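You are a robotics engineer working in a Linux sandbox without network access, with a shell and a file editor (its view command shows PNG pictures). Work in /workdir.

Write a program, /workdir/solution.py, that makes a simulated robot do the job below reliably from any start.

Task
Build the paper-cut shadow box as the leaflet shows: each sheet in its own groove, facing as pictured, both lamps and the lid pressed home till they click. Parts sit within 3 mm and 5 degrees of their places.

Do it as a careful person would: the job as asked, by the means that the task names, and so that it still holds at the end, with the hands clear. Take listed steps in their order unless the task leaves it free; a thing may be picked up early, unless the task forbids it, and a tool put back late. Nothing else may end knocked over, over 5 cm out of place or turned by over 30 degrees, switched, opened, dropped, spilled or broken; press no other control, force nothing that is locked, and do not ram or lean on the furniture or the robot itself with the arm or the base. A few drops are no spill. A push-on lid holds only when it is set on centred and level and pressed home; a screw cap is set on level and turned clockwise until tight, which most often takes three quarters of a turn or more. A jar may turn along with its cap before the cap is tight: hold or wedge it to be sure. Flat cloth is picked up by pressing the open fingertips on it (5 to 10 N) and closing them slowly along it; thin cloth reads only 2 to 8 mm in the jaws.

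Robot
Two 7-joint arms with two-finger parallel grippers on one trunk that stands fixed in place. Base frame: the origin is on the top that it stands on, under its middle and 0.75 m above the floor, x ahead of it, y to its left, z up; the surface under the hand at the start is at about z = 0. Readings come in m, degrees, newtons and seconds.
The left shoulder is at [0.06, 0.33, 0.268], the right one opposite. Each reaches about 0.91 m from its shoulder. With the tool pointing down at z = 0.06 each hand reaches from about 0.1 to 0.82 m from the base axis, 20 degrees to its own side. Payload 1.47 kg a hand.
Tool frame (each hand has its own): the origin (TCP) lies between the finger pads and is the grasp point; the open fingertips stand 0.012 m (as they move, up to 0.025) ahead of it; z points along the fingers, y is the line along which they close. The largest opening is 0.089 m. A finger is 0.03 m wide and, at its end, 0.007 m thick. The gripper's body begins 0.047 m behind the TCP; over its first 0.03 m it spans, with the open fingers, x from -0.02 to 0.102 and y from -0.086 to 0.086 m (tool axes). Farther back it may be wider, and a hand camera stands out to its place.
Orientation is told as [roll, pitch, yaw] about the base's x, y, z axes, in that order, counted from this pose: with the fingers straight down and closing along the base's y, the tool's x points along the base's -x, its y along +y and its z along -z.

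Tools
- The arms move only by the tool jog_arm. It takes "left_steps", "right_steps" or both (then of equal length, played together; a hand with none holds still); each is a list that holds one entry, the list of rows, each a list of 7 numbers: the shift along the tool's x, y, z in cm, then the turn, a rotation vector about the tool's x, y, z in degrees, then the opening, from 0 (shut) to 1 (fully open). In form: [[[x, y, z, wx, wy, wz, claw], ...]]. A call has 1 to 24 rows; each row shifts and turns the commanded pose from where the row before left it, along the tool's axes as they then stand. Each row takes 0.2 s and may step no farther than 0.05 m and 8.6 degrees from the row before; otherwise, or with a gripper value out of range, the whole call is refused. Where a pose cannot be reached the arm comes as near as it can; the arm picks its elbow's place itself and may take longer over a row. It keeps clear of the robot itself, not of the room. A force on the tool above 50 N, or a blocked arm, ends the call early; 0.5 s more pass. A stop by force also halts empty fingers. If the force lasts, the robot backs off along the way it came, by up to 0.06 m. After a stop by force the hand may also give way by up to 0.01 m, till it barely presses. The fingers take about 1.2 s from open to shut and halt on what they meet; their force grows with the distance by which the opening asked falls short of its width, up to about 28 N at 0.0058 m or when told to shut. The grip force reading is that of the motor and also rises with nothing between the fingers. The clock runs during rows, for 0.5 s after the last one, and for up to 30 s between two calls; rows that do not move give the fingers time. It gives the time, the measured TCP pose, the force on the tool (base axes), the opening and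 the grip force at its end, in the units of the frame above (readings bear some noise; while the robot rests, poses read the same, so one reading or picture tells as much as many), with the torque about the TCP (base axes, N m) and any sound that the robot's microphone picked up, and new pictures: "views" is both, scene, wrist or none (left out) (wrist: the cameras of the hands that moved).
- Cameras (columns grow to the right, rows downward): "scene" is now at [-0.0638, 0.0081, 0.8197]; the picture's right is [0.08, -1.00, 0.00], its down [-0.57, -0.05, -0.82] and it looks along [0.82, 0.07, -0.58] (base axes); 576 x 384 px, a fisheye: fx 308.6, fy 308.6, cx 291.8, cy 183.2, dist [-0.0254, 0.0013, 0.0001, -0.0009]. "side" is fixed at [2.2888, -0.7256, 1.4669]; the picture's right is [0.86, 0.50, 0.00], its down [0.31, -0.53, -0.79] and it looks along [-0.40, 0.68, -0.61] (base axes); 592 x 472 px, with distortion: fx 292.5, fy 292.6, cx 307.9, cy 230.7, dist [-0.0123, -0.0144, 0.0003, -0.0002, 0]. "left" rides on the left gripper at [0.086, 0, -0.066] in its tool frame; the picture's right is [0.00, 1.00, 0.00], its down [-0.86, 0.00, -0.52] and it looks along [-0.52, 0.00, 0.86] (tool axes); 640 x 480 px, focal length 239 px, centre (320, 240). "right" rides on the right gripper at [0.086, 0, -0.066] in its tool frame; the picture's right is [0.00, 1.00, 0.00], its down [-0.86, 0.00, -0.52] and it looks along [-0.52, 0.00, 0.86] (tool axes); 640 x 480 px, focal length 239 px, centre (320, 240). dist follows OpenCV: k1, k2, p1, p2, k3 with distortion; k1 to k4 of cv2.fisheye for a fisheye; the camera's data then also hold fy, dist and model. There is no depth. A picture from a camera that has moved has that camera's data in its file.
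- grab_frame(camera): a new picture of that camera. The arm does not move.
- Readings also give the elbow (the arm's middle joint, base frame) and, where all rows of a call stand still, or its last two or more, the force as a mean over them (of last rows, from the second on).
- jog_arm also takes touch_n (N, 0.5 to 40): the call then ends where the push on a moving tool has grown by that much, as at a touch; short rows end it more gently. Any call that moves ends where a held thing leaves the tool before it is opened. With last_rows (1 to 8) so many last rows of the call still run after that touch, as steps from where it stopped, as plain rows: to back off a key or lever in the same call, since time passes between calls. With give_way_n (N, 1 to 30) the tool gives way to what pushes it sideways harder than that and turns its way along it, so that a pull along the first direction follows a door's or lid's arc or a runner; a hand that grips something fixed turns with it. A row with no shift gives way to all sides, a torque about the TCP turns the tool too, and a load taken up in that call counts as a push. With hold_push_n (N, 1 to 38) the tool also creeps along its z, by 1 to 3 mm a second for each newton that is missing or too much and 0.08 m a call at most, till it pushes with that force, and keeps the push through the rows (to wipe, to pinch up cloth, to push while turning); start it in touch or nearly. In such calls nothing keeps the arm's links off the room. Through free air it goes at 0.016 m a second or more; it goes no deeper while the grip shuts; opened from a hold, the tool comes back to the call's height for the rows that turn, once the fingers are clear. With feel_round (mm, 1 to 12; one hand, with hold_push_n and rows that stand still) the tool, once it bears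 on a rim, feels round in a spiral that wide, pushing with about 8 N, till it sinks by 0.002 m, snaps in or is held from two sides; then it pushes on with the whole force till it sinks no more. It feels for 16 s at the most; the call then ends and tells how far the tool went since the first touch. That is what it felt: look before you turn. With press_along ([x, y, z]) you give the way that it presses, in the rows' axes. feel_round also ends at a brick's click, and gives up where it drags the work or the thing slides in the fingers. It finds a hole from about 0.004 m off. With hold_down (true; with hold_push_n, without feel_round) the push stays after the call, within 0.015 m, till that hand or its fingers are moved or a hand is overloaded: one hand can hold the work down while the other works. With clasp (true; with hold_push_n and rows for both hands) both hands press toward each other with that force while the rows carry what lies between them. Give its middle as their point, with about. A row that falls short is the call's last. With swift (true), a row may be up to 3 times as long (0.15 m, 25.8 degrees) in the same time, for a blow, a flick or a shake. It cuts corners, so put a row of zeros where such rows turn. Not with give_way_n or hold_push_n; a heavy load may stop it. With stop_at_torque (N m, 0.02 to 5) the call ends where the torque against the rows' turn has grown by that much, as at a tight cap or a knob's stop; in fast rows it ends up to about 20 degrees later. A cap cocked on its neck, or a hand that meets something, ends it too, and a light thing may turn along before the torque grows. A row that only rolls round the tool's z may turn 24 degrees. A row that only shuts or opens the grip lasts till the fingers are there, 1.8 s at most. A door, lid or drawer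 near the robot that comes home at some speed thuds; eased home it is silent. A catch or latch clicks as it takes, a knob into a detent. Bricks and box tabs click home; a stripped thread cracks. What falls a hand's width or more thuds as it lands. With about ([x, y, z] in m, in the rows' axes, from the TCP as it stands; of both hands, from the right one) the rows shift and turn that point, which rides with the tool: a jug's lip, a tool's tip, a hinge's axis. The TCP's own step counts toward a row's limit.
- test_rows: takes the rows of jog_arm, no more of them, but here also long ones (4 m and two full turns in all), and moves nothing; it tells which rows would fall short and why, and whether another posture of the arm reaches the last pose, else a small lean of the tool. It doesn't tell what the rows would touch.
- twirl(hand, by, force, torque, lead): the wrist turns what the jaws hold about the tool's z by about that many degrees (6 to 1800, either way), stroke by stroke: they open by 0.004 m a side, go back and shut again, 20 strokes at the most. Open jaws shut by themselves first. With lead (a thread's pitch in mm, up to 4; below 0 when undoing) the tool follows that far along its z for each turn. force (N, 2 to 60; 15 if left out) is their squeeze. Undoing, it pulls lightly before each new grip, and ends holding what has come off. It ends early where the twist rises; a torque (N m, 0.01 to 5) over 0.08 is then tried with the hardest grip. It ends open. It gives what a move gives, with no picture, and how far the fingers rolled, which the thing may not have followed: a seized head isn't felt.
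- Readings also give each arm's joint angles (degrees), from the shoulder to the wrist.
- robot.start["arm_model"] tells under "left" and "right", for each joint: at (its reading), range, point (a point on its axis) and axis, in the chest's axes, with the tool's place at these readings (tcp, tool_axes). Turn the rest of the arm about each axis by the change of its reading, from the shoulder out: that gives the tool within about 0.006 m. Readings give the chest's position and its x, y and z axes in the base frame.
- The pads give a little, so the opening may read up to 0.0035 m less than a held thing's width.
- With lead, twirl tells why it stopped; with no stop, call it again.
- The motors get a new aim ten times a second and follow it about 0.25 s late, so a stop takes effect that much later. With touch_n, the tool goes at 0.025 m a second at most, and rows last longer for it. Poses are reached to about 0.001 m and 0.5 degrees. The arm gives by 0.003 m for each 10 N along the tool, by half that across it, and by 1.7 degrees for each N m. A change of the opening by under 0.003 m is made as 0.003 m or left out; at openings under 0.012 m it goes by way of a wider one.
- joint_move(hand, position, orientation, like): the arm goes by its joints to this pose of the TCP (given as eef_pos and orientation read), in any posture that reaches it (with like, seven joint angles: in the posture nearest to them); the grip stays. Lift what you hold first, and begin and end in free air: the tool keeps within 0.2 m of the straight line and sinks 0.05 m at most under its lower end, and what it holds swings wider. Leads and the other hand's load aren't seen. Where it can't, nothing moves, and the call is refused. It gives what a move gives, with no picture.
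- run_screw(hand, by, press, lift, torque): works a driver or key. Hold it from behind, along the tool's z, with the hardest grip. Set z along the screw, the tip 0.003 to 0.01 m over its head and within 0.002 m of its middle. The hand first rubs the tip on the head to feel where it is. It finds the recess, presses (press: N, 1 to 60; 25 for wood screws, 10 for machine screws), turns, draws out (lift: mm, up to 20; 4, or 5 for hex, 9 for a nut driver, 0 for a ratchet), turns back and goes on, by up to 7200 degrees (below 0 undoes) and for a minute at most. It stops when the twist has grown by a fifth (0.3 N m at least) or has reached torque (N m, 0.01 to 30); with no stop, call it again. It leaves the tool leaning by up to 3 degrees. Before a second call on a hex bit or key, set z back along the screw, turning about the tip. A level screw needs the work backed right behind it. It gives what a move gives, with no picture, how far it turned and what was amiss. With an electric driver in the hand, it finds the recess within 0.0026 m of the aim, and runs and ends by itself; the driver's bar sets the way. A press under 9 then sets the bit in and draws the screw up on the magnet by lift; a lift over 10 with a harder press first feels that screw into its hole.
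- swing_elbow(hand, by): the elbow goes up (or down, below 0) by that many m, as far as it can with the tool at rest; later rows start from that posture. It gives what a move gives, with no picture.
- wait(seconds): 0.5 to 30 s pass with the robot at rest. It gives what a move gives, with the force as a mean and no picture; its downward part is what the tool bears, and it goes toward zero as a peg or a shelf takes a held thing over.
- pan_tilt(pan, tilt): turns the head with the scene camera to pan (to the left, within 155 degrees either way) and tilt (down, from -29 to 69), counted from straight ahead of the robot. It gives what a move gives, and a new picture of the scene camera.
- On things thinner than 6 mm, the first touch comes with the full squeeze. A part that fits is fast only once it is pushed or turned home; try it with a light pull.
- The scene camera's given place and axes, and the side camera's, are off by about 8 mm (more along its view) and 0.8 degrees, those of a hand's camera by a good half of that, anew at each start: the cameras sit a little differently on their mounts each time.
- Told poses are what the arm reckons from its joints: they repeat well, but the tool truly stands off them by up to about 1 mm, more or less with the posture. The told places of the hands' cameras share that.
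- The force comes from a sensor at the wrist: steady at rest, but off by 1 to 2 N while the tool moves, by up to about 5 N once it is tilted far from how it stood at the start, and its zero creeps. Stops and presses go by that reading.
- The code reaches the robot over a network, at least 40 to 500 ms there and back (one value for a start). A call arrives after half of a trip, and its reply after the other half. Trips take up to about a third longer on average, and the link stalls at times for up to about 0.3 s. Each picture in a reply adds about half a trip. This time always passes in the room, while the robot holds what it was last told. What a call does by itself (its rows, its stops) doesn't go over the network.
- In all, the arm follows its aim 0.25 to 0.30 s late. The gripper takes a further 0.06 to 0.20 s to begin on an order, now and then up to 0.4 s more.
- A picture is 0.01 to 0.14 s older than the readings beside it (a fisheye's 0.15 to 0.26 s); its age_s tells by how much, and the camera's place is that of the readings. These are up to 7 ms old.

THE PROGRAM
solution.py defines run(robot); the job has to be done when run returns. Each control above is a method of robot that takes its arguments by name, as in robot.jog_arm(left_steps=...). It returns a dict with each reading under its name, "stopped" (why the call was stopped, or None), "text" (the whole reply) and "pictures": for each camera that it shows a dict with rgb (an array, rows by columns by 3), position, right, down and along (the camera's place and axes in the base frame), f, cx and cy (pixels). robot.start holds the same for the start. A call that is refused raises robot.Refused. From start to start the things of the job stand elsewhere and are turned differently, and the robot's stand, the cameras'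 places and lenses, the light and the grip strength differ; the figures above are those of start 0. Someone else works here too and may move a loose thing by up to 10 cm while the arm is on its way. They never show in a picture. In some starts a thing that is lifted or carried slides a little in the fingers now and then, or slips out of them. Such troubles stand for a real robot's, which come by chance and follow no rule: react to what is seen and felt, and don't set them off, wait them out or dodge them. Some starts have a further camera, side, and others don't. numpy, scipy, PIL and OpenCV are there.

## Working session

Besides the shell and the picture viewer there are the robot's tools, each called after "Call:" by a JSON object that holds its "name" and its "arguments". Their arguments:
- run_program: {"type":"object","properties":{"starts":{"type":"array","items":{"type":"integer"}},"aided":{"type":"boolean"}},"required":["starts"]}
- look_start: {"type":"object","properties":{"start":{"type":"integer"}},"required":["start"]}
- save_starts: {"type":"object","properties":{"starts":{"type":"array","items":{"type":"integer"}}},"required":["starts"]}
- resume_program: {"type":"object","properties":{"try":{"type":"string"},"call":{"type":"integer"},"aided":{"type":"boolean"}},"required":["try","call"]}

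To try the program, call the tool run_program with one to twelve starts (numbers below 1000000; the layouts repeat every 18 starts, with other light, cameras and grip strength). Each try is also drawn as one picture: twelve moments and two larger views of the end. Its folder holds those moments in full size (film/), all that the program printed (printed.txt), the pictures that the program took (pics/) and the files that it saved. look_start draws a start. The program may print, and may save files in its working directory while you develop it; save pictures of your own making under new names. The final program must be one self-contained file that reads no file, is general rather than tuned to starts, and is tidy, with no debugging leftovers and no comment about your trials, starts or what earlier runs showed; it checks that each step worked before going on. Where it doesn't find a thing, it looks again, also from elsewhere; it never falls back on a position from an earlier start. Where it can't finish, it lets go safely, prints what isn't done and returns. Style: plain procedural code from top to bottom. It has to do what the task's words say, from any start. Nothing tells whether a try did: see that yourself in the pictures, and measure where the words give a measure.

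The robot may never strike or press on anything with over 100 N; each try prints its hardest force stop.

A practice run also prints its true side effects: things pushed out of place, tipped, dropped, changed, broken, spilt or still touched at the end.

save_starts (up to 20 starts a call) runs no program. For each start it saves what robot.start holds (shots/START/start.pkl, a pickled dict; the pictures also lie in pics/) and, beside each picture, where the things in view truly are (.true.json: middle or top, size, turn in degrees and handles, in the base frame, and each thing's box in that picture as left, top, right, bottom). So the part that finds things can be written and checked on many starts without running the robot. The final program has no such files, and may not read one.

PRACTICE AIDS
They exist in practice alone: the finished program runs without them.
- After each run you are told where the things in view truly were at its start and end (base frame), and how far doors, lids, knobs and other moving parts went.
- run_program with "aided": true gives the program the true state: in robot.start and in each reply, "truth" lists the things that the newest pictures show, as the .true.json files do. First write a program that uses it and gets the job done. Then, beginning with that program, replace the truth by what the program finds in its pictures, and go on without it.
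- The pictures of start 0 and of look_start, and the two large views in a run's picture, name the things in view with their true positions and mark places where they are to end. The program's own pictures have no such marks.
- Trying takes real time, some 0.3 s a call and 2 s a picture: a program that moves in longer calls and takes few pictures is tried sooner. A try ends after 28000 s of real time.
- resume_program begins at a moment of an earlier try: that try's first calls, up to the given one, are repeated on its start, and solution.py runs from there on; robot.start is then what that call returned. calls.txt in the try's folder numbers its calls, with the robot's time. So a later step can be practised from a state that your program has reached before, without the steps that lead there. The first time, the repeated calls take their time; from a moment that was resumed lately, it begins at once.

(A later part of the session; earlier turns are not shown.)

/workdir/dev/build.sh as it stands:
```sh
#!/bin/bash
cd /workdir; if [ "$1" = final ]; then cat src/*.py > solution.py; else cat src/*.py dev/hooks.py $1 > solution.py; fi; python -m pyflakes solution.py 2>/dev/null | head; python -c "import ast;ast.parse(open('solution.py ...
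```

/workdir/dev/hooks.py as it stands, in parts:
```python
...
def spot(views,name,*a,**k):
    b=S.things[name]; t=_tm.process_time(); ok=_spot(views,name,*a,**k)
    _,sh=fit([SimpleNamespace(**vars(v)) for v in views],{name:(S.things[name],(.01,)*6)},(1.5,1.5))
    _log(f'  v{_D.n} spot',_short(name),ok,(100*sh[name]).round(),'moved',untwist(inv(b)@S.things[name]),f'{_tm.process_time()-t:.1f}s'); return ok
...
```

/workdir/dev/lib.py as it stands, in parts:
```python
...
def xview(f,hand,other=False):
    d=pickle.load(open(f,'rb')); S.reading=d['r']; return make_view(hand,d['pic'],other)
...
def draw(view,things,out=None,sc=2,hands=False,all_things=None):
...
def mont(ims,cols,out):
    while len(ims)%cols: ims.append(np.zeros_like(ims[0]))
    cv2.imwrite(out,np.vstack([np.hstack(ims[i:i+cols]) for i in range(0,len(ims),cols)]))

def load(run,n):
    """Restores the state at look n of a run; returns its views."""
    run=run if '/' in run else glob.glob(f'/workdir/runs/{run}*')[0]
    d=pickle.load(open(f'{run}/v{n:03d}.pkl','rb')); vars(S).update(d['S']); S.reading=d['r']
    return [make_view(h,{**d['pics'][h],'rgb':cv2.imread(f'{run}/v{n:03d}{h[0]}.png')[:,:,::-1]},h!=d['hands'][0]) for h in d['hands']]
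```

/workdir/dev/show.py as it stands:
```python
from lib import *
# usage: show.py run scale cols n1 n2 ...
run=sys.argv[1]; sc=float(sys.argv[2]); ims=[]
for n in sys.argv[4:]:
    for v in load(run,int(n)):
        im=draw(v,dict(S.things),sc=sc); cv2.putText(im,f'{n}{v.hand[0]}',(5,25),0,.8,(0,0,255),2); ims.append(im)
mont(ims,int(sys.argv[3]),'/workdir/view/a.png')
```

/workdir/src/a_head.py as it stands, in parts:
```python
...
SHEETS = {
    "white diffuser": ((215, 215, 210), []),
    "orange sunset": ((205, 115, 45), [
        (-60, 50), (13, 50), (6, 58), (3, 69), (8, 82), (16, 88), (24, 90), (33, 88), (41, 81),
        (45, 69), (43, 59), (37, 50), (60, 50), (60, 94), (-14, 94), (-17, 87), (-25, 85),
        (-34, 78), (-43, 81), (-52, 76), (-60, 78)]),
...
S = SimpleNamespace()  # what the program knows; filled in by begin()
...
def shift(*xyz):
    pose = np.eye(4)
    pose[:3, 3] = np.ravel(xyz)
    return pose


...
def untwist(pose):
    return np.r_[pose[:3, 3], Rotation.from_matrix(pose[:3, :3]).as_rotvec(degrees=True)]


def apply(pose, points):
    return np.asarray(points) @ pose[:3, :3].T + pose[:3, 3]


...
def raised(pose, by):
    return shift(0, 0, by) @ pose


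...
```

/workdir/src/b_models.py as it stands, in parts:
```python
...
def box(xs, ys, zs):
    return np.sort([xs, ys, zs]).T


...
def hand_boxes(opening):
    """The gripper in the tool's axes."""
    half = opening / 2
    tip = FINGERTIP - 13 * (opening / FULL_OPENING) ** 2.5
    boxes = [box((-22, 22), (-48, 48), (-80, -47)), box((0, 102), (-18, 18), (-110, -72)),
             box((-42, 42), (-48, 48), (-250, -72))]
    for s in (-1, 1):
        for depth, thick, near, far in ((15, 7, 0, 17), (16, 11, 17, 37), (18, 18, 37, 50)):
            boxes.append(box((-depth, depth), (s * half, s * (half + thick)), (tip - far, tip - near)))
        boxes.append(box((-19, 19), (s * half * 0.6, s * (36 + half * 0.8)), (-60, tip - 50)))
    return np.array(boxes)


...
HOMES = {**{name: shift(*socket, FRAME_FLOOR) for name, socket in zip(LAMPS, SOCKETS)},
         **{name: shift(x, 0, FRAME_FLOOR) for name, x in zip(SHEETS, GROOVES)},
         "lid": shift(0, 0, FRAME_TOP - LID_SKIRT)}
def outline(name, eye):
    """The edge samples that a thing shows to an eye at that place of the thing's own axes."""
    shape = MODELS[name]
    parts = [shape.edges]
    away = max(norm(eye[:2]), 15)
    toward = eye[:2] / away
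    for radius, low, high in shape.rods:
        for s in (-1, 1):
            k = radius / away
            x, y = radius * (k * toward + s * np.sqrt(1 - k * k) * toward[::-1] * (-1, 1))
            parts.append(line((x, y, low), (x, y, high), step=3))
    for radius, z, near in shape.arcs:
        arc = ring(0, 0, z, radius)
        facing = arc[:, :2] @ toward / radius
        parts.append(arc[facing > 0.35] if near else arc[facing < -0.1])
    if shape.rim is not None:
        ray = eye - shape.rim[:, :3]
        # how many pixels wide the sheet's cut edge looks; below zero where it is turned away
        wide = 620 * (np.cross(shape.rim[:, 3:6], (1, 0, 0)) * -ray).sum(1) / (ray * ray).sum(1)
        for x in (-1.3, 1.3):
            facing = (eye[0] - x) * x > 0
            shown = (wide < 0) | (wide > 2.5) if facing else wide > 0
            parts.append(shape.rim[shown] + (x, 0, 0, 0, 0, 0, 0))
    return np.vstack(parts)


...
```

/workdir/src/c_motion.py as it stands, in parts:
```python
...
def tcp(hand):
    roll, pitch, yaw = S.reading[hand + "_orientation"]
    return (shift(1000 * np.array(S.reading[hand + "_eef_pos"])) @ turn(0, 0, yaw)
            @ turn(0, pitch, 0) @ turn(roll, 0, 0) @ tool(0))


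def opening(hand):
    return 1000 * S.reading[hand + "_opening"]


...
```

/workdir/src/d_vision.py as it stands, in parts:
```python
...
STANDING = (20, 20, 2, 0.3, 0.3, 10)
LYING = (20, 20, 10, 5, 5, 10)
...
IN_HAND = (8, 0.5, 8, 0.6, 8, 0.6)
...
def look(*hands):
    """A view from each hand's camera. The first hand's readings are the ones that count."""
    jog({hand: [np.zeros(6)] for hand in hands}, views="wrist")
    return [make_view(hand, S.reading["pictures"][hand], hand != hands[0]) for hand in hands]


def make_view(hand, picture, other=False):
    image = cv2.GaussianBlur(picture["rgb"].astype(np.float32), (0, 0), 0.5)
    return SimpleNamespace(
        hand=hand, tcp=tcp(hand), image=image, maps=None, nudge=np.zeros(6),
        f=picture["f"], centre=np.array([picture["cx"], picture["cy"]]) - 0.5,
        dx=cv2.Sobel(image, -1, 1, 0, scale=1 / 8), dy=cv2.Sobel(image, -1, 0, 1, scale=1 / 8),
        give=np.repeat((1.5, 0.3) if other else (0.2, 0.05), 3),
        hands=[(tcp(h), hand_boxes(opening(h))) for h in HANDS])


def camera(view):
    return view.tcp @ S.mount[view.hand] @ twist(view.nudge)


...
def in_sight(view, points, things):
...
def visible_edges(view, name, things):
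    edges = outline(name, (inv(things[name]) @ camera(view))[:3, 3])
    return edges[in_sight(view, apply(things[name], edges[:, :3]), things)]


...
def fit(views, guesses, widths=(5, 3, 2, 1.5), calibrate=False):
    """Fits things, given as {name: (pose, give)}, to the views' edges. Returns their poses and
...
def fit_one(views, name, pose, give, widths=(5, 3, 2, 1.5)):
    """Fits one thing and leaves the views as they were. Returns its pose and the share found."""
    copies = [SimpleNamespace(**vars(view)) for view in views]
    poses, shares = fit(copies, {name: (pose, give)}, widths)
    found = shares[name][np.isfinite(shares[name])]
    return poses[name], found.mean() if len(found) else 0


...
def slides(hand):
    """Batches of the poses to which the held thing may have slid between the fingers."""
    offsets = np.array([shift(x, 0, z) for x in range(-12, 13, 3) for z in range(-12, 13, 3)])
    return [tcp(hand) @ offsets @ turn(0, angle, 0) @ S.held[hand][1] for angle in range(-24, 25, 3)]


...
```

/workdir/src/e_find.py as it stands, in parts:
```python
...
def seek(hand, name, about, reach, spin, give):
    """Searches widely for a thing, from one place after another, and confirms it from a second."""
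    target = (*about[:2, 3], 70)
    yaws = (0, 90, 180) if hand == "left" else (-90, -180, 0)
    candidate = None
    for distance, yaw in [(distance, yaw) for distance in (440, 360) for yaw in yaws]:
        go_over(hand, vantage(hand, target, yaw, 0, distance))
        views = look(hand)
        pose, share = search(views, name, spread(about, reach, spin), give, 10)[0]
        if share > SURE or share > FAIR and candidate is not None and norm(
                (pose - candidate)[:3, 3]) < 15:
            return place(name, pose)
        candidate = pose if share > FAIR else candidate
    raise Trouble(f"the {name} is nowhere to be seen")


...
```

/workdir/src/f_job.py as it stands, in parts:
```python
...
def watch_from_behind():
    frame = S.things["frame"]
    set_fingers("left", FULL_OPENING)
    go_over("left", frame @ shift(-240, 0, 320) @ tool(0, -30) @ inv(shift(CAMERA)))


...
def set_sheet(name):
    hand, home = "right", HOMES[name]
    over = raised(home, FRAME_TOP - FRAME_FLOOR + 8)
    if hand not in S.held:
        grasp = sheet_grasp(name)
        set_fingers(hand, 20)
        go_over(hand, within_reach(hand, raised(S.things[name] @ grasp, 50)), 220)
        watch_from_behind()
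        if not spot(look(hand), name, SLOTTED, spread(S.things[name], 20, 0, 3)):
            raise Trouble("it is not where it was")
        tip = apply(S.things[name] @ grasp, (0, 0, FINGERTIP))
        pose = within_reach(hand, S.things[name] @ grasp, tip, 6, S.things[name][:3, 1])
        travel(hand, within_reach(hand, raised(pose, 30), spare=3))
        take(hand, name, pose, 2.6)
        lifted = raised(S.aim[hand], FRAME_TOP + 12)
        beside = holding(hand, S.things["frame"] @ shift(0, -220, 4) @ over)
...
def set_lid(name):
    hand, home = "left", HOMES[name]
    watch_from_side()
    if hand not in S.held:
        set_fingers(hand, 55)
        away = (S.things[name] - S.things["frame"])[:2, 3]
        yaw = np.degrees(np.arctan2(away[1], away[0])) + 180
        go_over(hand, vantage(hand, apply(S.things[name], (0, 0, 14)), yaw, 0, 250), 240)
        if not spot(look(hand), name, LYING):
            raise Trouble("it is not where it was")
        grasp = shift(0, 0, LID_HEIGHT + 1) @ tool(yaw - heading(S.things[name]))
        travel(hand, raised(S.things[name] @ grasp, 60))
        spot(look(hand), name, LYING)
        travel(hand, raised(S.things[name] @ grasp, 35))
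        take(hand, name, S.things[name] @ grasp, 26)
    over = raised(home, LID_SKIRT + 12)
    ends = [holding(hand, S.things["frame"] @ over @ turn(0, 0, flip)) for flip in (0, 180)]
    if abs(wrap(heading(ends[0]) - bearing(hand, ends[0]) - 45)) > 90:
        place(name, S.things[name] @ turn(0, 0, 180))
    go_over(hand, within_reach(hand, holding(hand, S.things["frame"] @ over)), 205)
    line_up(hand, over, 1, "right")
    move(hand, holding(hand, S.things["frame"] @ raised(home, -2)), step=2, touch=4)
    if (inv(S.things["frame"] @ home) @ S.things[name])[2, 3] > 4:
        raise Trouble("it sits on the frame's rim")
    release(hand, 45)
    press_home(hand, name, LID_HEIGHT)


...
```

View /workdir/view/a.png

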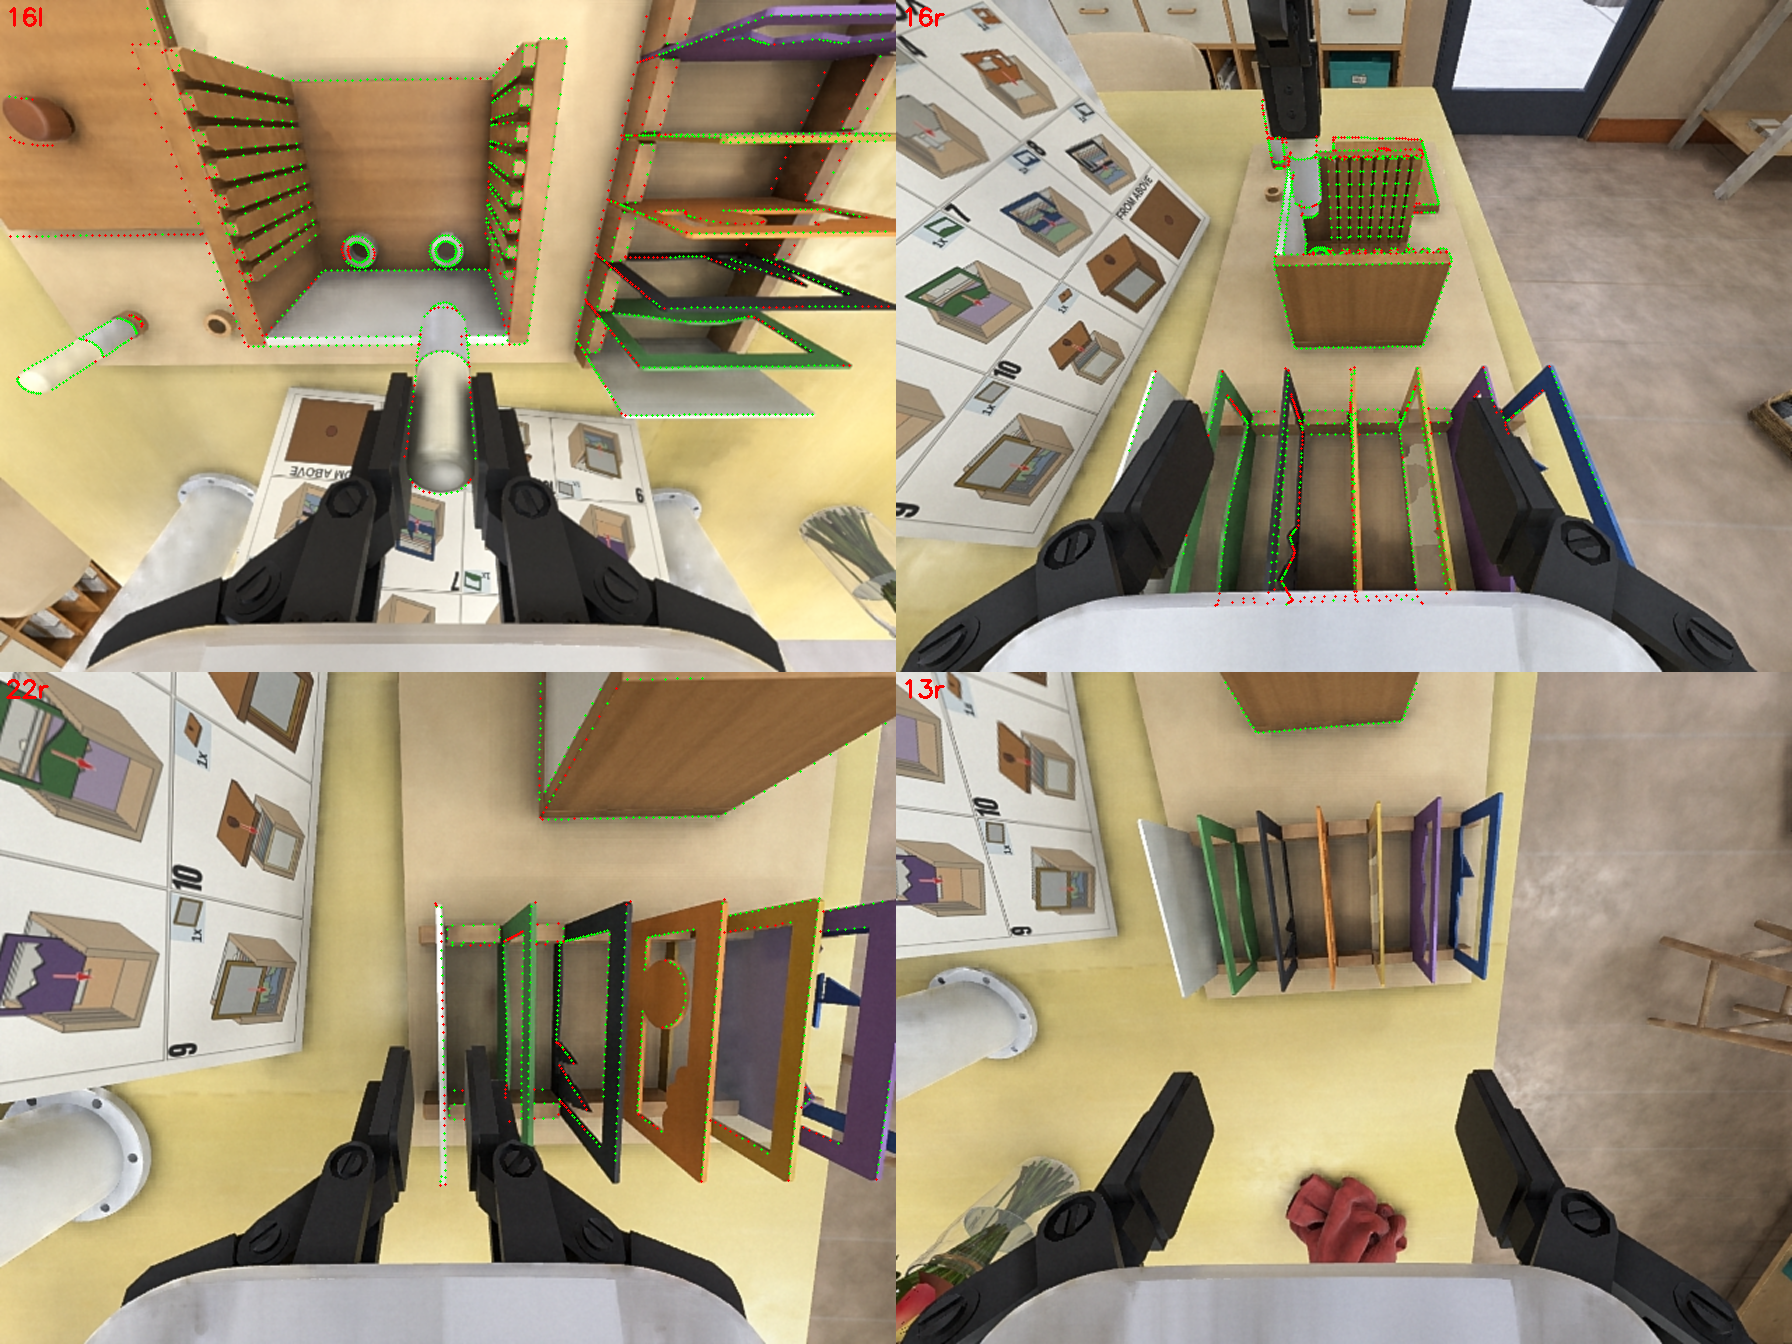

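```bash
cd /workdir; python - <<'E'
def sub(p,a,b):
    s=open(p).read(); assert a in s,(p,a); open(p,'w').write(s.replace(a,b))
sub('src/b_models.py','''    """The gripper in the tool's axes."""''','''    """The gripper in the tool's axes; the first box is its camera."""''')
sub('src/b_models.py','''[box((-22, 22), (-48, 48), (-80, -47)), box((0, 102), (-18, 18), (-110, -72)),''','''[box((0, 102), (-22, 22), (-110, -58)), box((-22, 22), (-48, 48), (-80, -47)),''')
sub('src/d_vision.py','''hand_boxes(opening(h))) for h''','''hand_boxes(opening(h))[int(h == hand):]) for h''')
sub('src/f_job.py','''raised(S.things[name] @ grasp, 50)), 220)
        watch_from_behind()''','''raised(S.things[name] @ shift(-35, 0, 0) @ grasp, 55)), 220)
        watch_from_behind()''')
sub('src/f_job.py','''        if not spot(look(hand), name, LYING):
            raise''','''        views = look(hand)
        if not spot(views, name, LYING):
            raise''')
sub('src/f_job.py','''        spot(look(hand), name, LYING)''','''        spot(look(hand) + views, name, LYING)''')
sub('dev/hooks.py',"l[:150]","l[:16] if 'as much as was asked' in l else l[:150]")
E
dev/build.sh
```

```text
992 solution.py
```

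Call:
{"name": "run_program", "arguments": {"starts": [27], "aided": true}}

```text
start 27: the program ran to its end; ended at 253 s after 144 calls; force stops 0; side effects: cut diffuser is still touched; picture: runs/013_start27/film.png
truly, at the start (base frame, m): grooved frame middle [0.51, 0.051, 0.074], turned 93.0 degrees; gold-edged pane middle [0.559, -0.187, 0.067], turned 93.0 degrees; black fir cutout middle [0.469, -0.192, 0.067], turned 93.0 degrees; blue boat cutout middle [0.649, -0.182, 0.067], turned 93.0 degrees; green hill cutout middle [0.424, -0.195, 0.067], turned 93.0 degrees; purple mountain cutout middle [0.604, -0.184, 0.067], turned 93.0 degrees; orange sunset cutout middle [0.514, -0.19, 0.067], turned 93.0 degrees; white diffuser middle [0.379, -0.197, 0.067], turned 93.0 degrees; battery lamp middle [0.379, 0.233, 0.061], turned 93.0 degrees; battery lamp middle [0.374, 0.323, 0.061], turned 93.0 degrees; oak lid middle [0.546, 0.288, 0.031], turned 93.0 degrees; leaflet middle [0.178, -0.014, 0.133], turned 86.0 degrees; shadow box board middle [0.5, 0.05, 0.021], turned 93.0 degrees
truly, at the end (base frame, m): grooved frame middle [0.51, 0.051, 0.074], turned 93.0 degrees; gold-edged pane middle [0.559, -0.187, 0.067], turned 93.0 degrees; black fir cutout middle [0.469, -0.192, 0.067], turned 93.0 degrees; blue boat cutout middle [0.649, -0.182, 0.067], turned 93.0 degrees; green hill cutout middle [0.424, -0.195, 0.067], turned 93.0 degrees; purple mountain cutout middle [0.604, -0.184, 0.067], turned 93.0 degrees; orange sunset cutout middle [0.514, -0.19, 0.067], turned 93.0 degrees; white diffuser middle [0.49, 0.045, 0.191], turned 93.0 degrees; battery lamp middle [0.469, 0.012, 0.073], turned 93.0 degrees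; battery lamp middle [0.464, 0.084, 0.073], turned 93.0 degrees; oak lid middle [0.546, 0.288, 0.031], turned 93.0 degrees; shadow box board middle [0.5, 0.05, 0.021], turned 93.0 degrees; leaflet middle [0.178, -0.014, 0.133], turned 86.0 degrees
1] 0.3s
[231]   rel home [ -0.1   5.9 120.4  -1.    0.2   0. ] frame [510.9  49.5  11.4  -0.3   0.    3.2]
[233]   jog r {'touch_n': 2.5} [489.3  62.  257.1] F [0.5, 0.1, 0.4] T [0.02, 0.05, 0.01] op 2.5 ['stopped in row 5']
[235]   v38 spot frame True [89. 93.] moved [-0.1  0.   0.2  0.  -0.   0.1] 0.0s
[235]   v38 spot white True [92. 96.] moved [-0.1  0.7 -1.7  0.3  0.  -0. ] 0.0s
[235]   rel home [ -0.1   0.9 119.7   0.1  -0.2   0. ] frame [510.9  49.6  11.5  -0.2   0.    3.3]
[237]   v39 spot frame True [88. 92.] moved [-0.   0.1  0.1  0.   0.   0. ] 0.0s
[237]   v39 spot white True [94. 93.] moved [ 0.   1.1 -1.5  0.1 -0.   0. ] 0.0s
[237]   rel home [ -0.1  18.1 119.6   0.   -0.2   0.2] frame [510.8  49.7  11.6  -0.1   0.1   3.3]
[239]   v40 spot frame True [91. 96.] moved [-0.  -0.3 -0.1 -0.  -0.  -0. ] 0.0s
[239]   v40 spot white True [54. 96.] moved [-0.3  9.3 -0.6 -1.  -0.   0.2] 0.3s
[239]   rel home [ -0.2  13.7 120.8  -1.   -0.    0.4] frame [510.8  49.5  11.5  -0.1   0.    3.2]
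[242]   v41 spot frame True [90. 93.] moved [ 0.2  0.3  0.   0.   0.  -0. ] 0.0s
[242]   v41 spot white True [66. 88.] moved [ 0.1  1.2 -1.6  0.2 -0.   0.3] 0.3s
[242]   rel home [ -0.8   2.1 119.9   0.3   0.1   0.3] frame [511.1  49.8  11.5  -0.1   0.    3.2]
[244]   v42 spot frame True [91. 93.] moved [-0.  -0.1 -0.1  0.  -0.   0. ] 0.0s
[244]   v42 spot white True [59. 85.] moved [ 0.2 -2.2 -1.6 -0.2 -0.1 -0.2] 0.0s
[244]   rel home [  0.2  -0.1 120.5   0.1   0.1   0.3] frame [511.   49.7  11.4  -0.1  -0.    3.2]
[246]   jog r {'touch_n': 2.5} [490.7  22.6 254.8] F [0.2, 0.1, 0.3] T [-0.02, 0.02, 0.0] op 2.5 ['stopped in row 7']
[248]   v43 spot frame True [91. 93.] moved [ 0.1  0.2  0.1  0.   0.  -0. ] 0.0s
[248]   v43 spot white True [84. 92.] moved [  0.2 -12.   -3.2  -1.3  -0.2  -0.1] 0.3s
[248]   rel home [ -0.5 -12.7 118.9  -1.3  -0.1  -0.6] frame [511.1  49.9  11.4  -0.1   0.    3.2]
[250]   v44 spot frame True [89. 96.] moved [-0.3  0.2  0.   0.  -0.   0. ] 0.0s
[250]   v44 spot white True [80. 81.] moved [-0.1  0.4 -0.4  1.2  0.  -0.1] 0.0s
[250]   rel home [  0.2  -0.  121.3   0.8   0.   -0.2] frame [510.9  50.1  11.4  -0.1   0.    3.3]
[253]   jog r {'touch_n': 2.5} [489.9  33.3 255.3] F [0.4, -0.1, 0.2] T [0.01, 0.08, 0.03] op 2.5 ['stopped in row 6']
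[253]   TROUBLE in set_sheet : it does not enter its groove
Stopped: it does not enter its groove
Not done: white diffuser, orange sunset, purple mountain, green hill, blue boat, black fir, gold pane, lid
```

```bash
cd /workdir; grep -A32 "set_sheet white" runs/013_start27/printed.txt | cut -c1-200; cd dev; python show.py 013 1.4 2 22 24; python - <<'E'
from lib import *
v=load('013',24); print(S.held)
E
```

```text
[170] set_sheet white diffuser
[185]   v22 spot white True [93.] moved [ 0.  -0.   0.  -0.   0.1  0. ] 0.0s
[198]   v23 spot frame True [91. 96.] moved [ 0.1  0.   0.7  0.3  0.1 -0. ] 0.0s
[198]   v23 spot white True [92. 89.] moved [ 0.7 -3.8 -0.4  0.  -0.2 -0.2] 0.0s
[198]   rel home [  1.1  -6.7 120.5   0.   -0.3  -0. ] frame [511.   50.   11.2  -0.1   0.    3.2]
[200]   v24 spot frame True [90. 94.] moved [-0.1 -0.   0.3 -0.   0.1  0. ] 0.0s
[200]   v24 spot white True [89. 85.] moved [-0.4 -5.  -1.4 -0.4  0.6 -0.4] 0.0s
[200]   rel home [ -0.2  -6.3 119.9  -0.3   0.3  -0.4] frame [510.8  50.   11.5  -0.1   0.1   3.3]
[202]   v25 spot frame True [90. 94.] moved [ 0.1 -0.1  0.1 -0.  -0.   0.1] 0.0s
[202]   v25 spot white True [84. 85.] moved [-0.2  5.6 -1.8  0.4  0.1  0.2] 0.0s
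[202]   rel home [ -0.3   1.2 120.2   0.    0.4   0.5] frame [510.8  49.9  11.6  -0.1   0.1   3.3]
[204]   v26 spot frame True [90. 93.] moved [ 0.4  0.2 -0.3  0.1 -0.  -0. ] 0.0s
[204]   v26 spot white True [88. 85.] moved [ 0.2 -1.7 -2.   0.   0.  -0. ] 0.0s
[204]   rel home [ -0.1  -2.  119.8   0.   -0.1  -0.1] frame [511.2  50.1  11.3  -0.1   0.    3.3]
[206]   v27 spot frame True [92. 93.] moved [-0.1 -0.   0.2 -0.   0.  -0. ] 0.0s
[206]   v27 spot white True [94. 93.] moved [ 0.1 -3.6 -1.5  0.1  0.   0. ] 0.0s
[206]   rel home [ -0.1  -3.5 119.8   0.1  -0.3   0. ] frame [511.1  50.1  11.5  -0.1   0.    3.3]
[208]   jog r {'touch_n': 2.5} [488.8  53.7 254.9] F [0.6, 0.2, 0.3] T [0.07, 0.06, 0.02] op 2.5 ['stopped in row 6']
[210]   v28 spot frame True [89. 94.] moved [-0.3 -0.5 -0.2 -0.1  0.   0. ] 0.0s
[210]   v28 spot white True [91. 89.] moved [-0.2  0.7 -1.6  0.3  0.2 -0.1] 0.0s
[210]   rel home [ -0.2   1.  119.6  -0.3   0.4  -0.1] frame [510.8  49.5  11.3  -0.2   0.1   3.3]
[212]   v29 spot frame True [87. 94.] moved [ 0.1  0.2  0.2  0.  -0.  -0. ] 0.0s
[212]   v29 spot white True [91. 89.] moved [-0.  -0.3 -1.4 -0.2  0.   0.2] 0.0s
[212]   rel home [  0.7  -0.6 120.1   0.2   0.    0.1] frame [510.8  49.8  11.5  -0.1   0.    3.3]
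[214]   v30 spot frame True [90. 93.] moved [0.2 0.4 0.1 0.1 0.  0. ] 0.0s
[214]   v30 spot white True [84. 93.] moved [ 0.1 -2.1 -2.  -0.1 -0.  -0. ] 0.0s
[214]   rel home [ -0.4   1.  119.7   0.1  -0.   -0. ] frame [511.   50.2  11.6  -0.    0.1   3.3]
[216]   v31 spot frame True [88. 93.] moved [-0.2 -0.5 -0.1 -0.1 -0.   0. ] 0.0s
[216]   v31 spot white True [90. 78.] moved [-0.1 -5.1 -1.9  0.3  0.   0.1] 0.0s
[216]   rel home [  0.7  -2.2 119.8   0.8   0.    0.1] frame [510.8  49.7  11.6  -0.1   0.    3.3]
[219]   v32 spot frame True [87. 93.] moved [ 0.5  0.4 -0.1 -0.   0.  -0. ] 0.0s
[219]   v32 spot white True [86. 89.] moved [ 0.1 -7.1 -2.   0.4 -0.   0. ] 0.0s
[219]   rel home [ -0.4  -7.3 119.6   0.4  -0.1  -0. ] frame [511.3  50.1  11.5  -0.1   0.    3.3]
{'right': ('white diffuser', array([[ -0.  ,   0.91,   0.42, -46.23],
       [  1.  ,   0.  ,  -0.  ,   0.22],
       [ -0.  ,   0.42,  -0.91, 108.15],
       [  0.  ,   0.  ,   0.  ,   1.  ]]), 2.5)}
```

View /workdir/view/a.png

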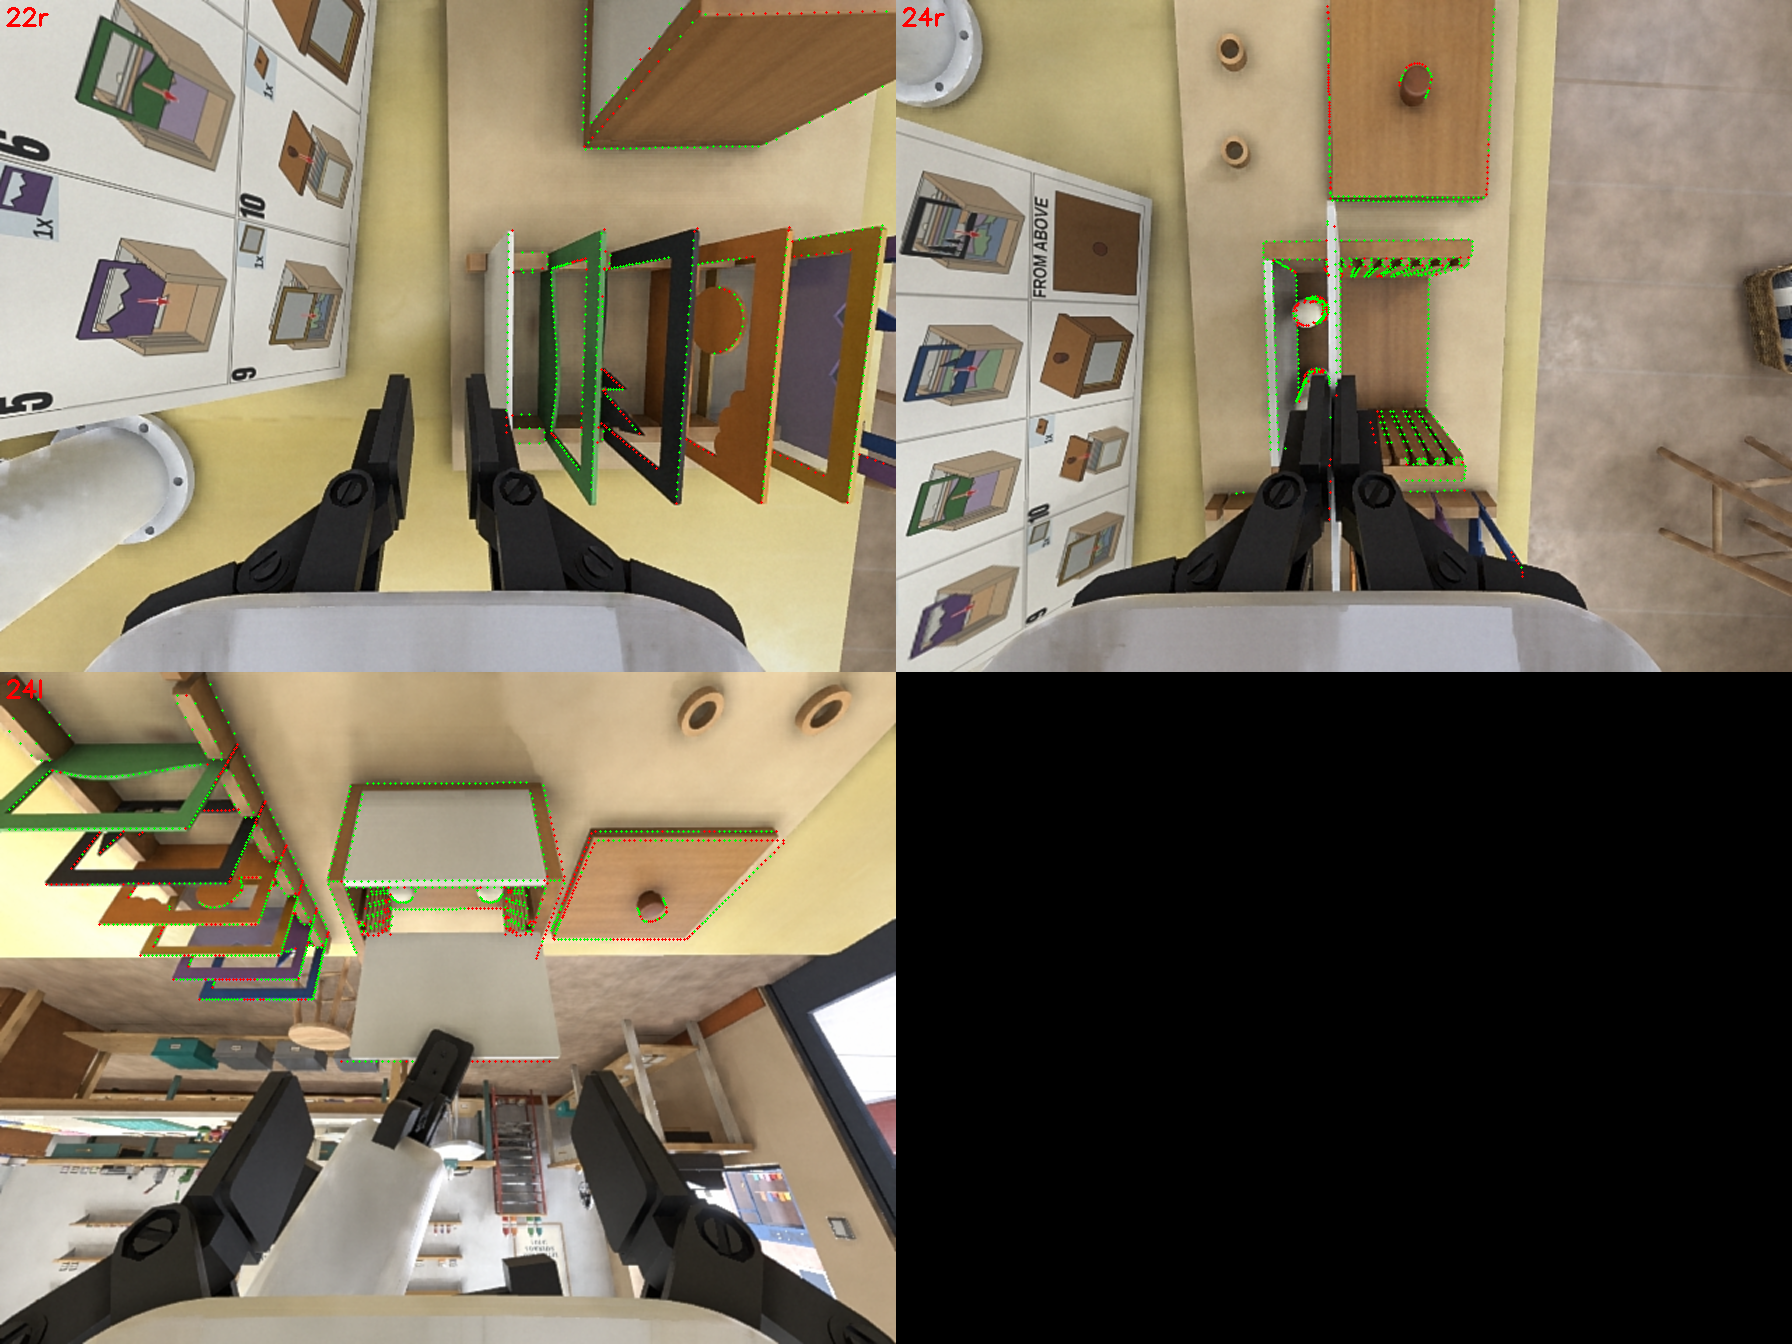

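```bash
cd /workdir; cat > dev/sub.py <<'E'
def sub(p,a,b,n=1):
    p='/workdir/'+p; s=open(p).read(); assert a in s,(p,a); assert n==0 or s.count(a)==n,(p,a,s.count(a)); open(p,'w').write(s.replace(a,b))
E
cd dev; python - <<'E'
from sub import sub
sub('src/b_models.py','(1, 0, 0)) * -ray)','(1, 0, 0)) * ray)')
sub('src/d_vision.py','''    return edges[in_sight(view, apply(things[name], edges[:, :3]), things)]''','''    others = {thing: pose for thing, pose in things.items() if thing != name or name not in SHEETS}
    return edges[in_sight(view, apply(things[name], edges[:, :3]), others)]''')
E
python - <<'E'
from lib import *
for n in range(23,33):
    V=load('013',n); name=S.held['right'][0]
    spot(V,'frame',STANDING); ok=spot(V,name,IN_HAND,slides('right'))
    P,Q=fit(V,{'frame':(S.things['frame'],STANDING),name:(S.things[name],IN_HAND)},(3,2,1.5,1.5))
    print(n,ok,Q[name],untwist(inv(P['frame']@HOMES[name])@P[name]),untwist(inv(tcp('right'))@P[name])[:3],V[1].nudge)
# window shapes from the older observer views
ims=[]
V=load('013',23); mount=dict(S.mount); F=S.things['frame']
for k,name in enumerate(SHEETS):
    try: v=xview(f'/workdir/runs/009_start27/x_s{k}dL.pkl','left',True)
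    except FileNotFoundError: continue
    S.things={'frame':F}; S.held={}
    P,Q=fit([v],{'frame':(F,(.1,)*6)}); p,q=fit_one([v],name,F@raised(HOMES[name],121),(.5,6,6,4,.3,.3))
    print(name,q,untwist(inv(F@HOMES[name])@p))
    im=draw(v,{name:p},sc=4); ims.append(im[700:1300,900:1640])
mont(ims,3,'/workdir/view/a.png')
E
```

```text
23 True [0.91 0.91] [  0.82   0.1  119.24  -0.1   -0.22  -0.08] [-40.59   0.01 112.15] [ 0.33  0.91 -0.88 -0.05  0.07  0.09]
24 True [0.94 0.93] [ -0.31   6.33 118.99  -0.21  -0.29  -0.07] [-40.51   0.04 111.72] [ 0.63  1.46 -0.9   0.    0.02  0.04]
25 True [0.93 0.92] [ -0.6   12.78 119.38  -0.13  -0.27   0.45] [-40.46   0.17 111.76] [ 0.54  1.37 -0.94 -0.02  0.05  0.  ]
26 True [0.92 0.87] [ -0.24  11.78 119.02  -0.08  -0.78  -0.07] [-40.58   0.23 111.95] [ 0.51  1.18 -0.58 -0.03  0.05  0.05]
27 True [0.92 0.88] [ -0.4   13.89 118.9   -0.    -0.78  -0.04] [-40.38   0.21 111.94] [ 0.56  1.3  -0.86 -0.04  0.05  0.05]
28 True [0.93 0.87] [ -0.4   16.51 118.7   -0.5   -0.26  -0.02] [-40.42   0.18 111.93] [ 0.48  1.17 -0.86 -0.01  0.01 -0.03]
29 True [0.92 0.89] [  0.42  15.32 119.35  -0.05  -0.67   0.01] [-40.44   0.2  111.77] [ 0.54  1.23 -0.94 -0.04  0.02  0.02]
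30 True [0.92 0.88] [ -0.58  16.38 118.98   0.05  -0.75   0.02] [-40.36   0.28 112.08] [ 0.53  1.57 -0.82 -0.01  0.06  0.09]
31 True [0.92 0.88] [  0.44  15.42 119.71   0.05  -0.71  -0.01] [-40.47   0.24 112.07] [ 0.45  1.29 -1.07 -0.03  0.02  0.01]
32 True [0.91 0.88] [ -0.61  17.33 119.69  -0.77  -0.79  -0.03] [-40.45   0.22 111.81] [ 0.68  1.44 -0.57 -0.04  0.05  0.02]
white diffuser 0.847457627118644 [ -0.04   0.27 121.68   0.31   0.11   0.02]
orange sunset 0.9041095890410958 [ -0.02  -0.89 119.59   0.31  -0.16   0.04]
purple mountain 0.9095477386934674 [  0.03  -0.39 119.94   0.22  -0.08   0.  ]
green hill 0.9033816425120773 [ -0.04  -0.04 121.99   0.51   0.05  -0.01]
blue boat 0.8672566371681416 [  0.    -0.87 120.97   0.4    0.1   -0.  ]
black fir 0.852 [  0.03   0.5  121.45   0.45   0.1   -0.03]
```

View /workdir/view/a.png

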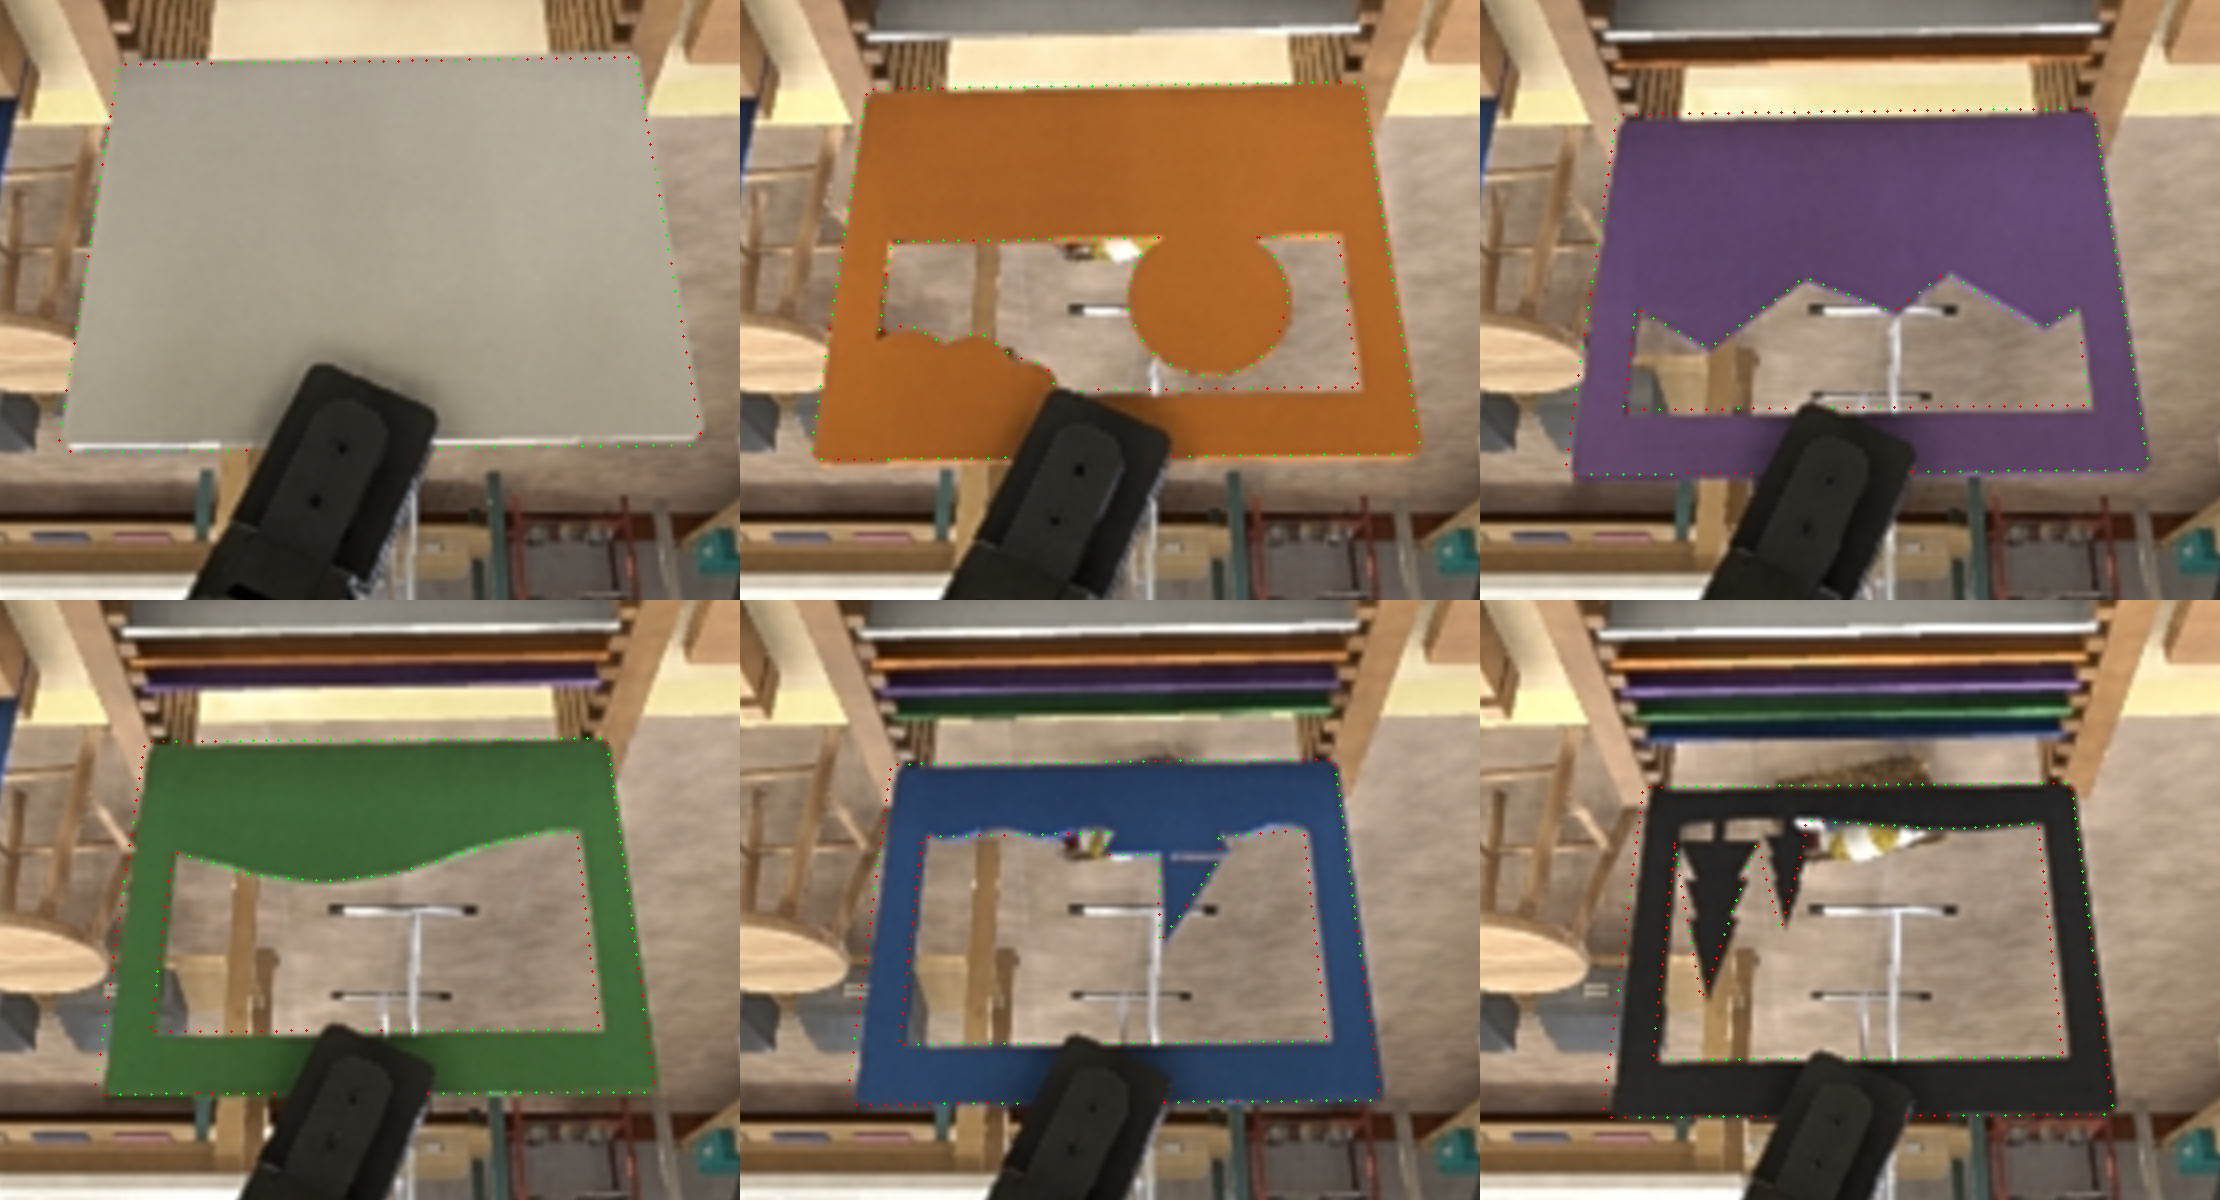

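```bash
cd /workdir; sed -i 's/, 94)/, 95)/g' src/a_head.py; dev/build.sh
```

```text
993 solution.py
```

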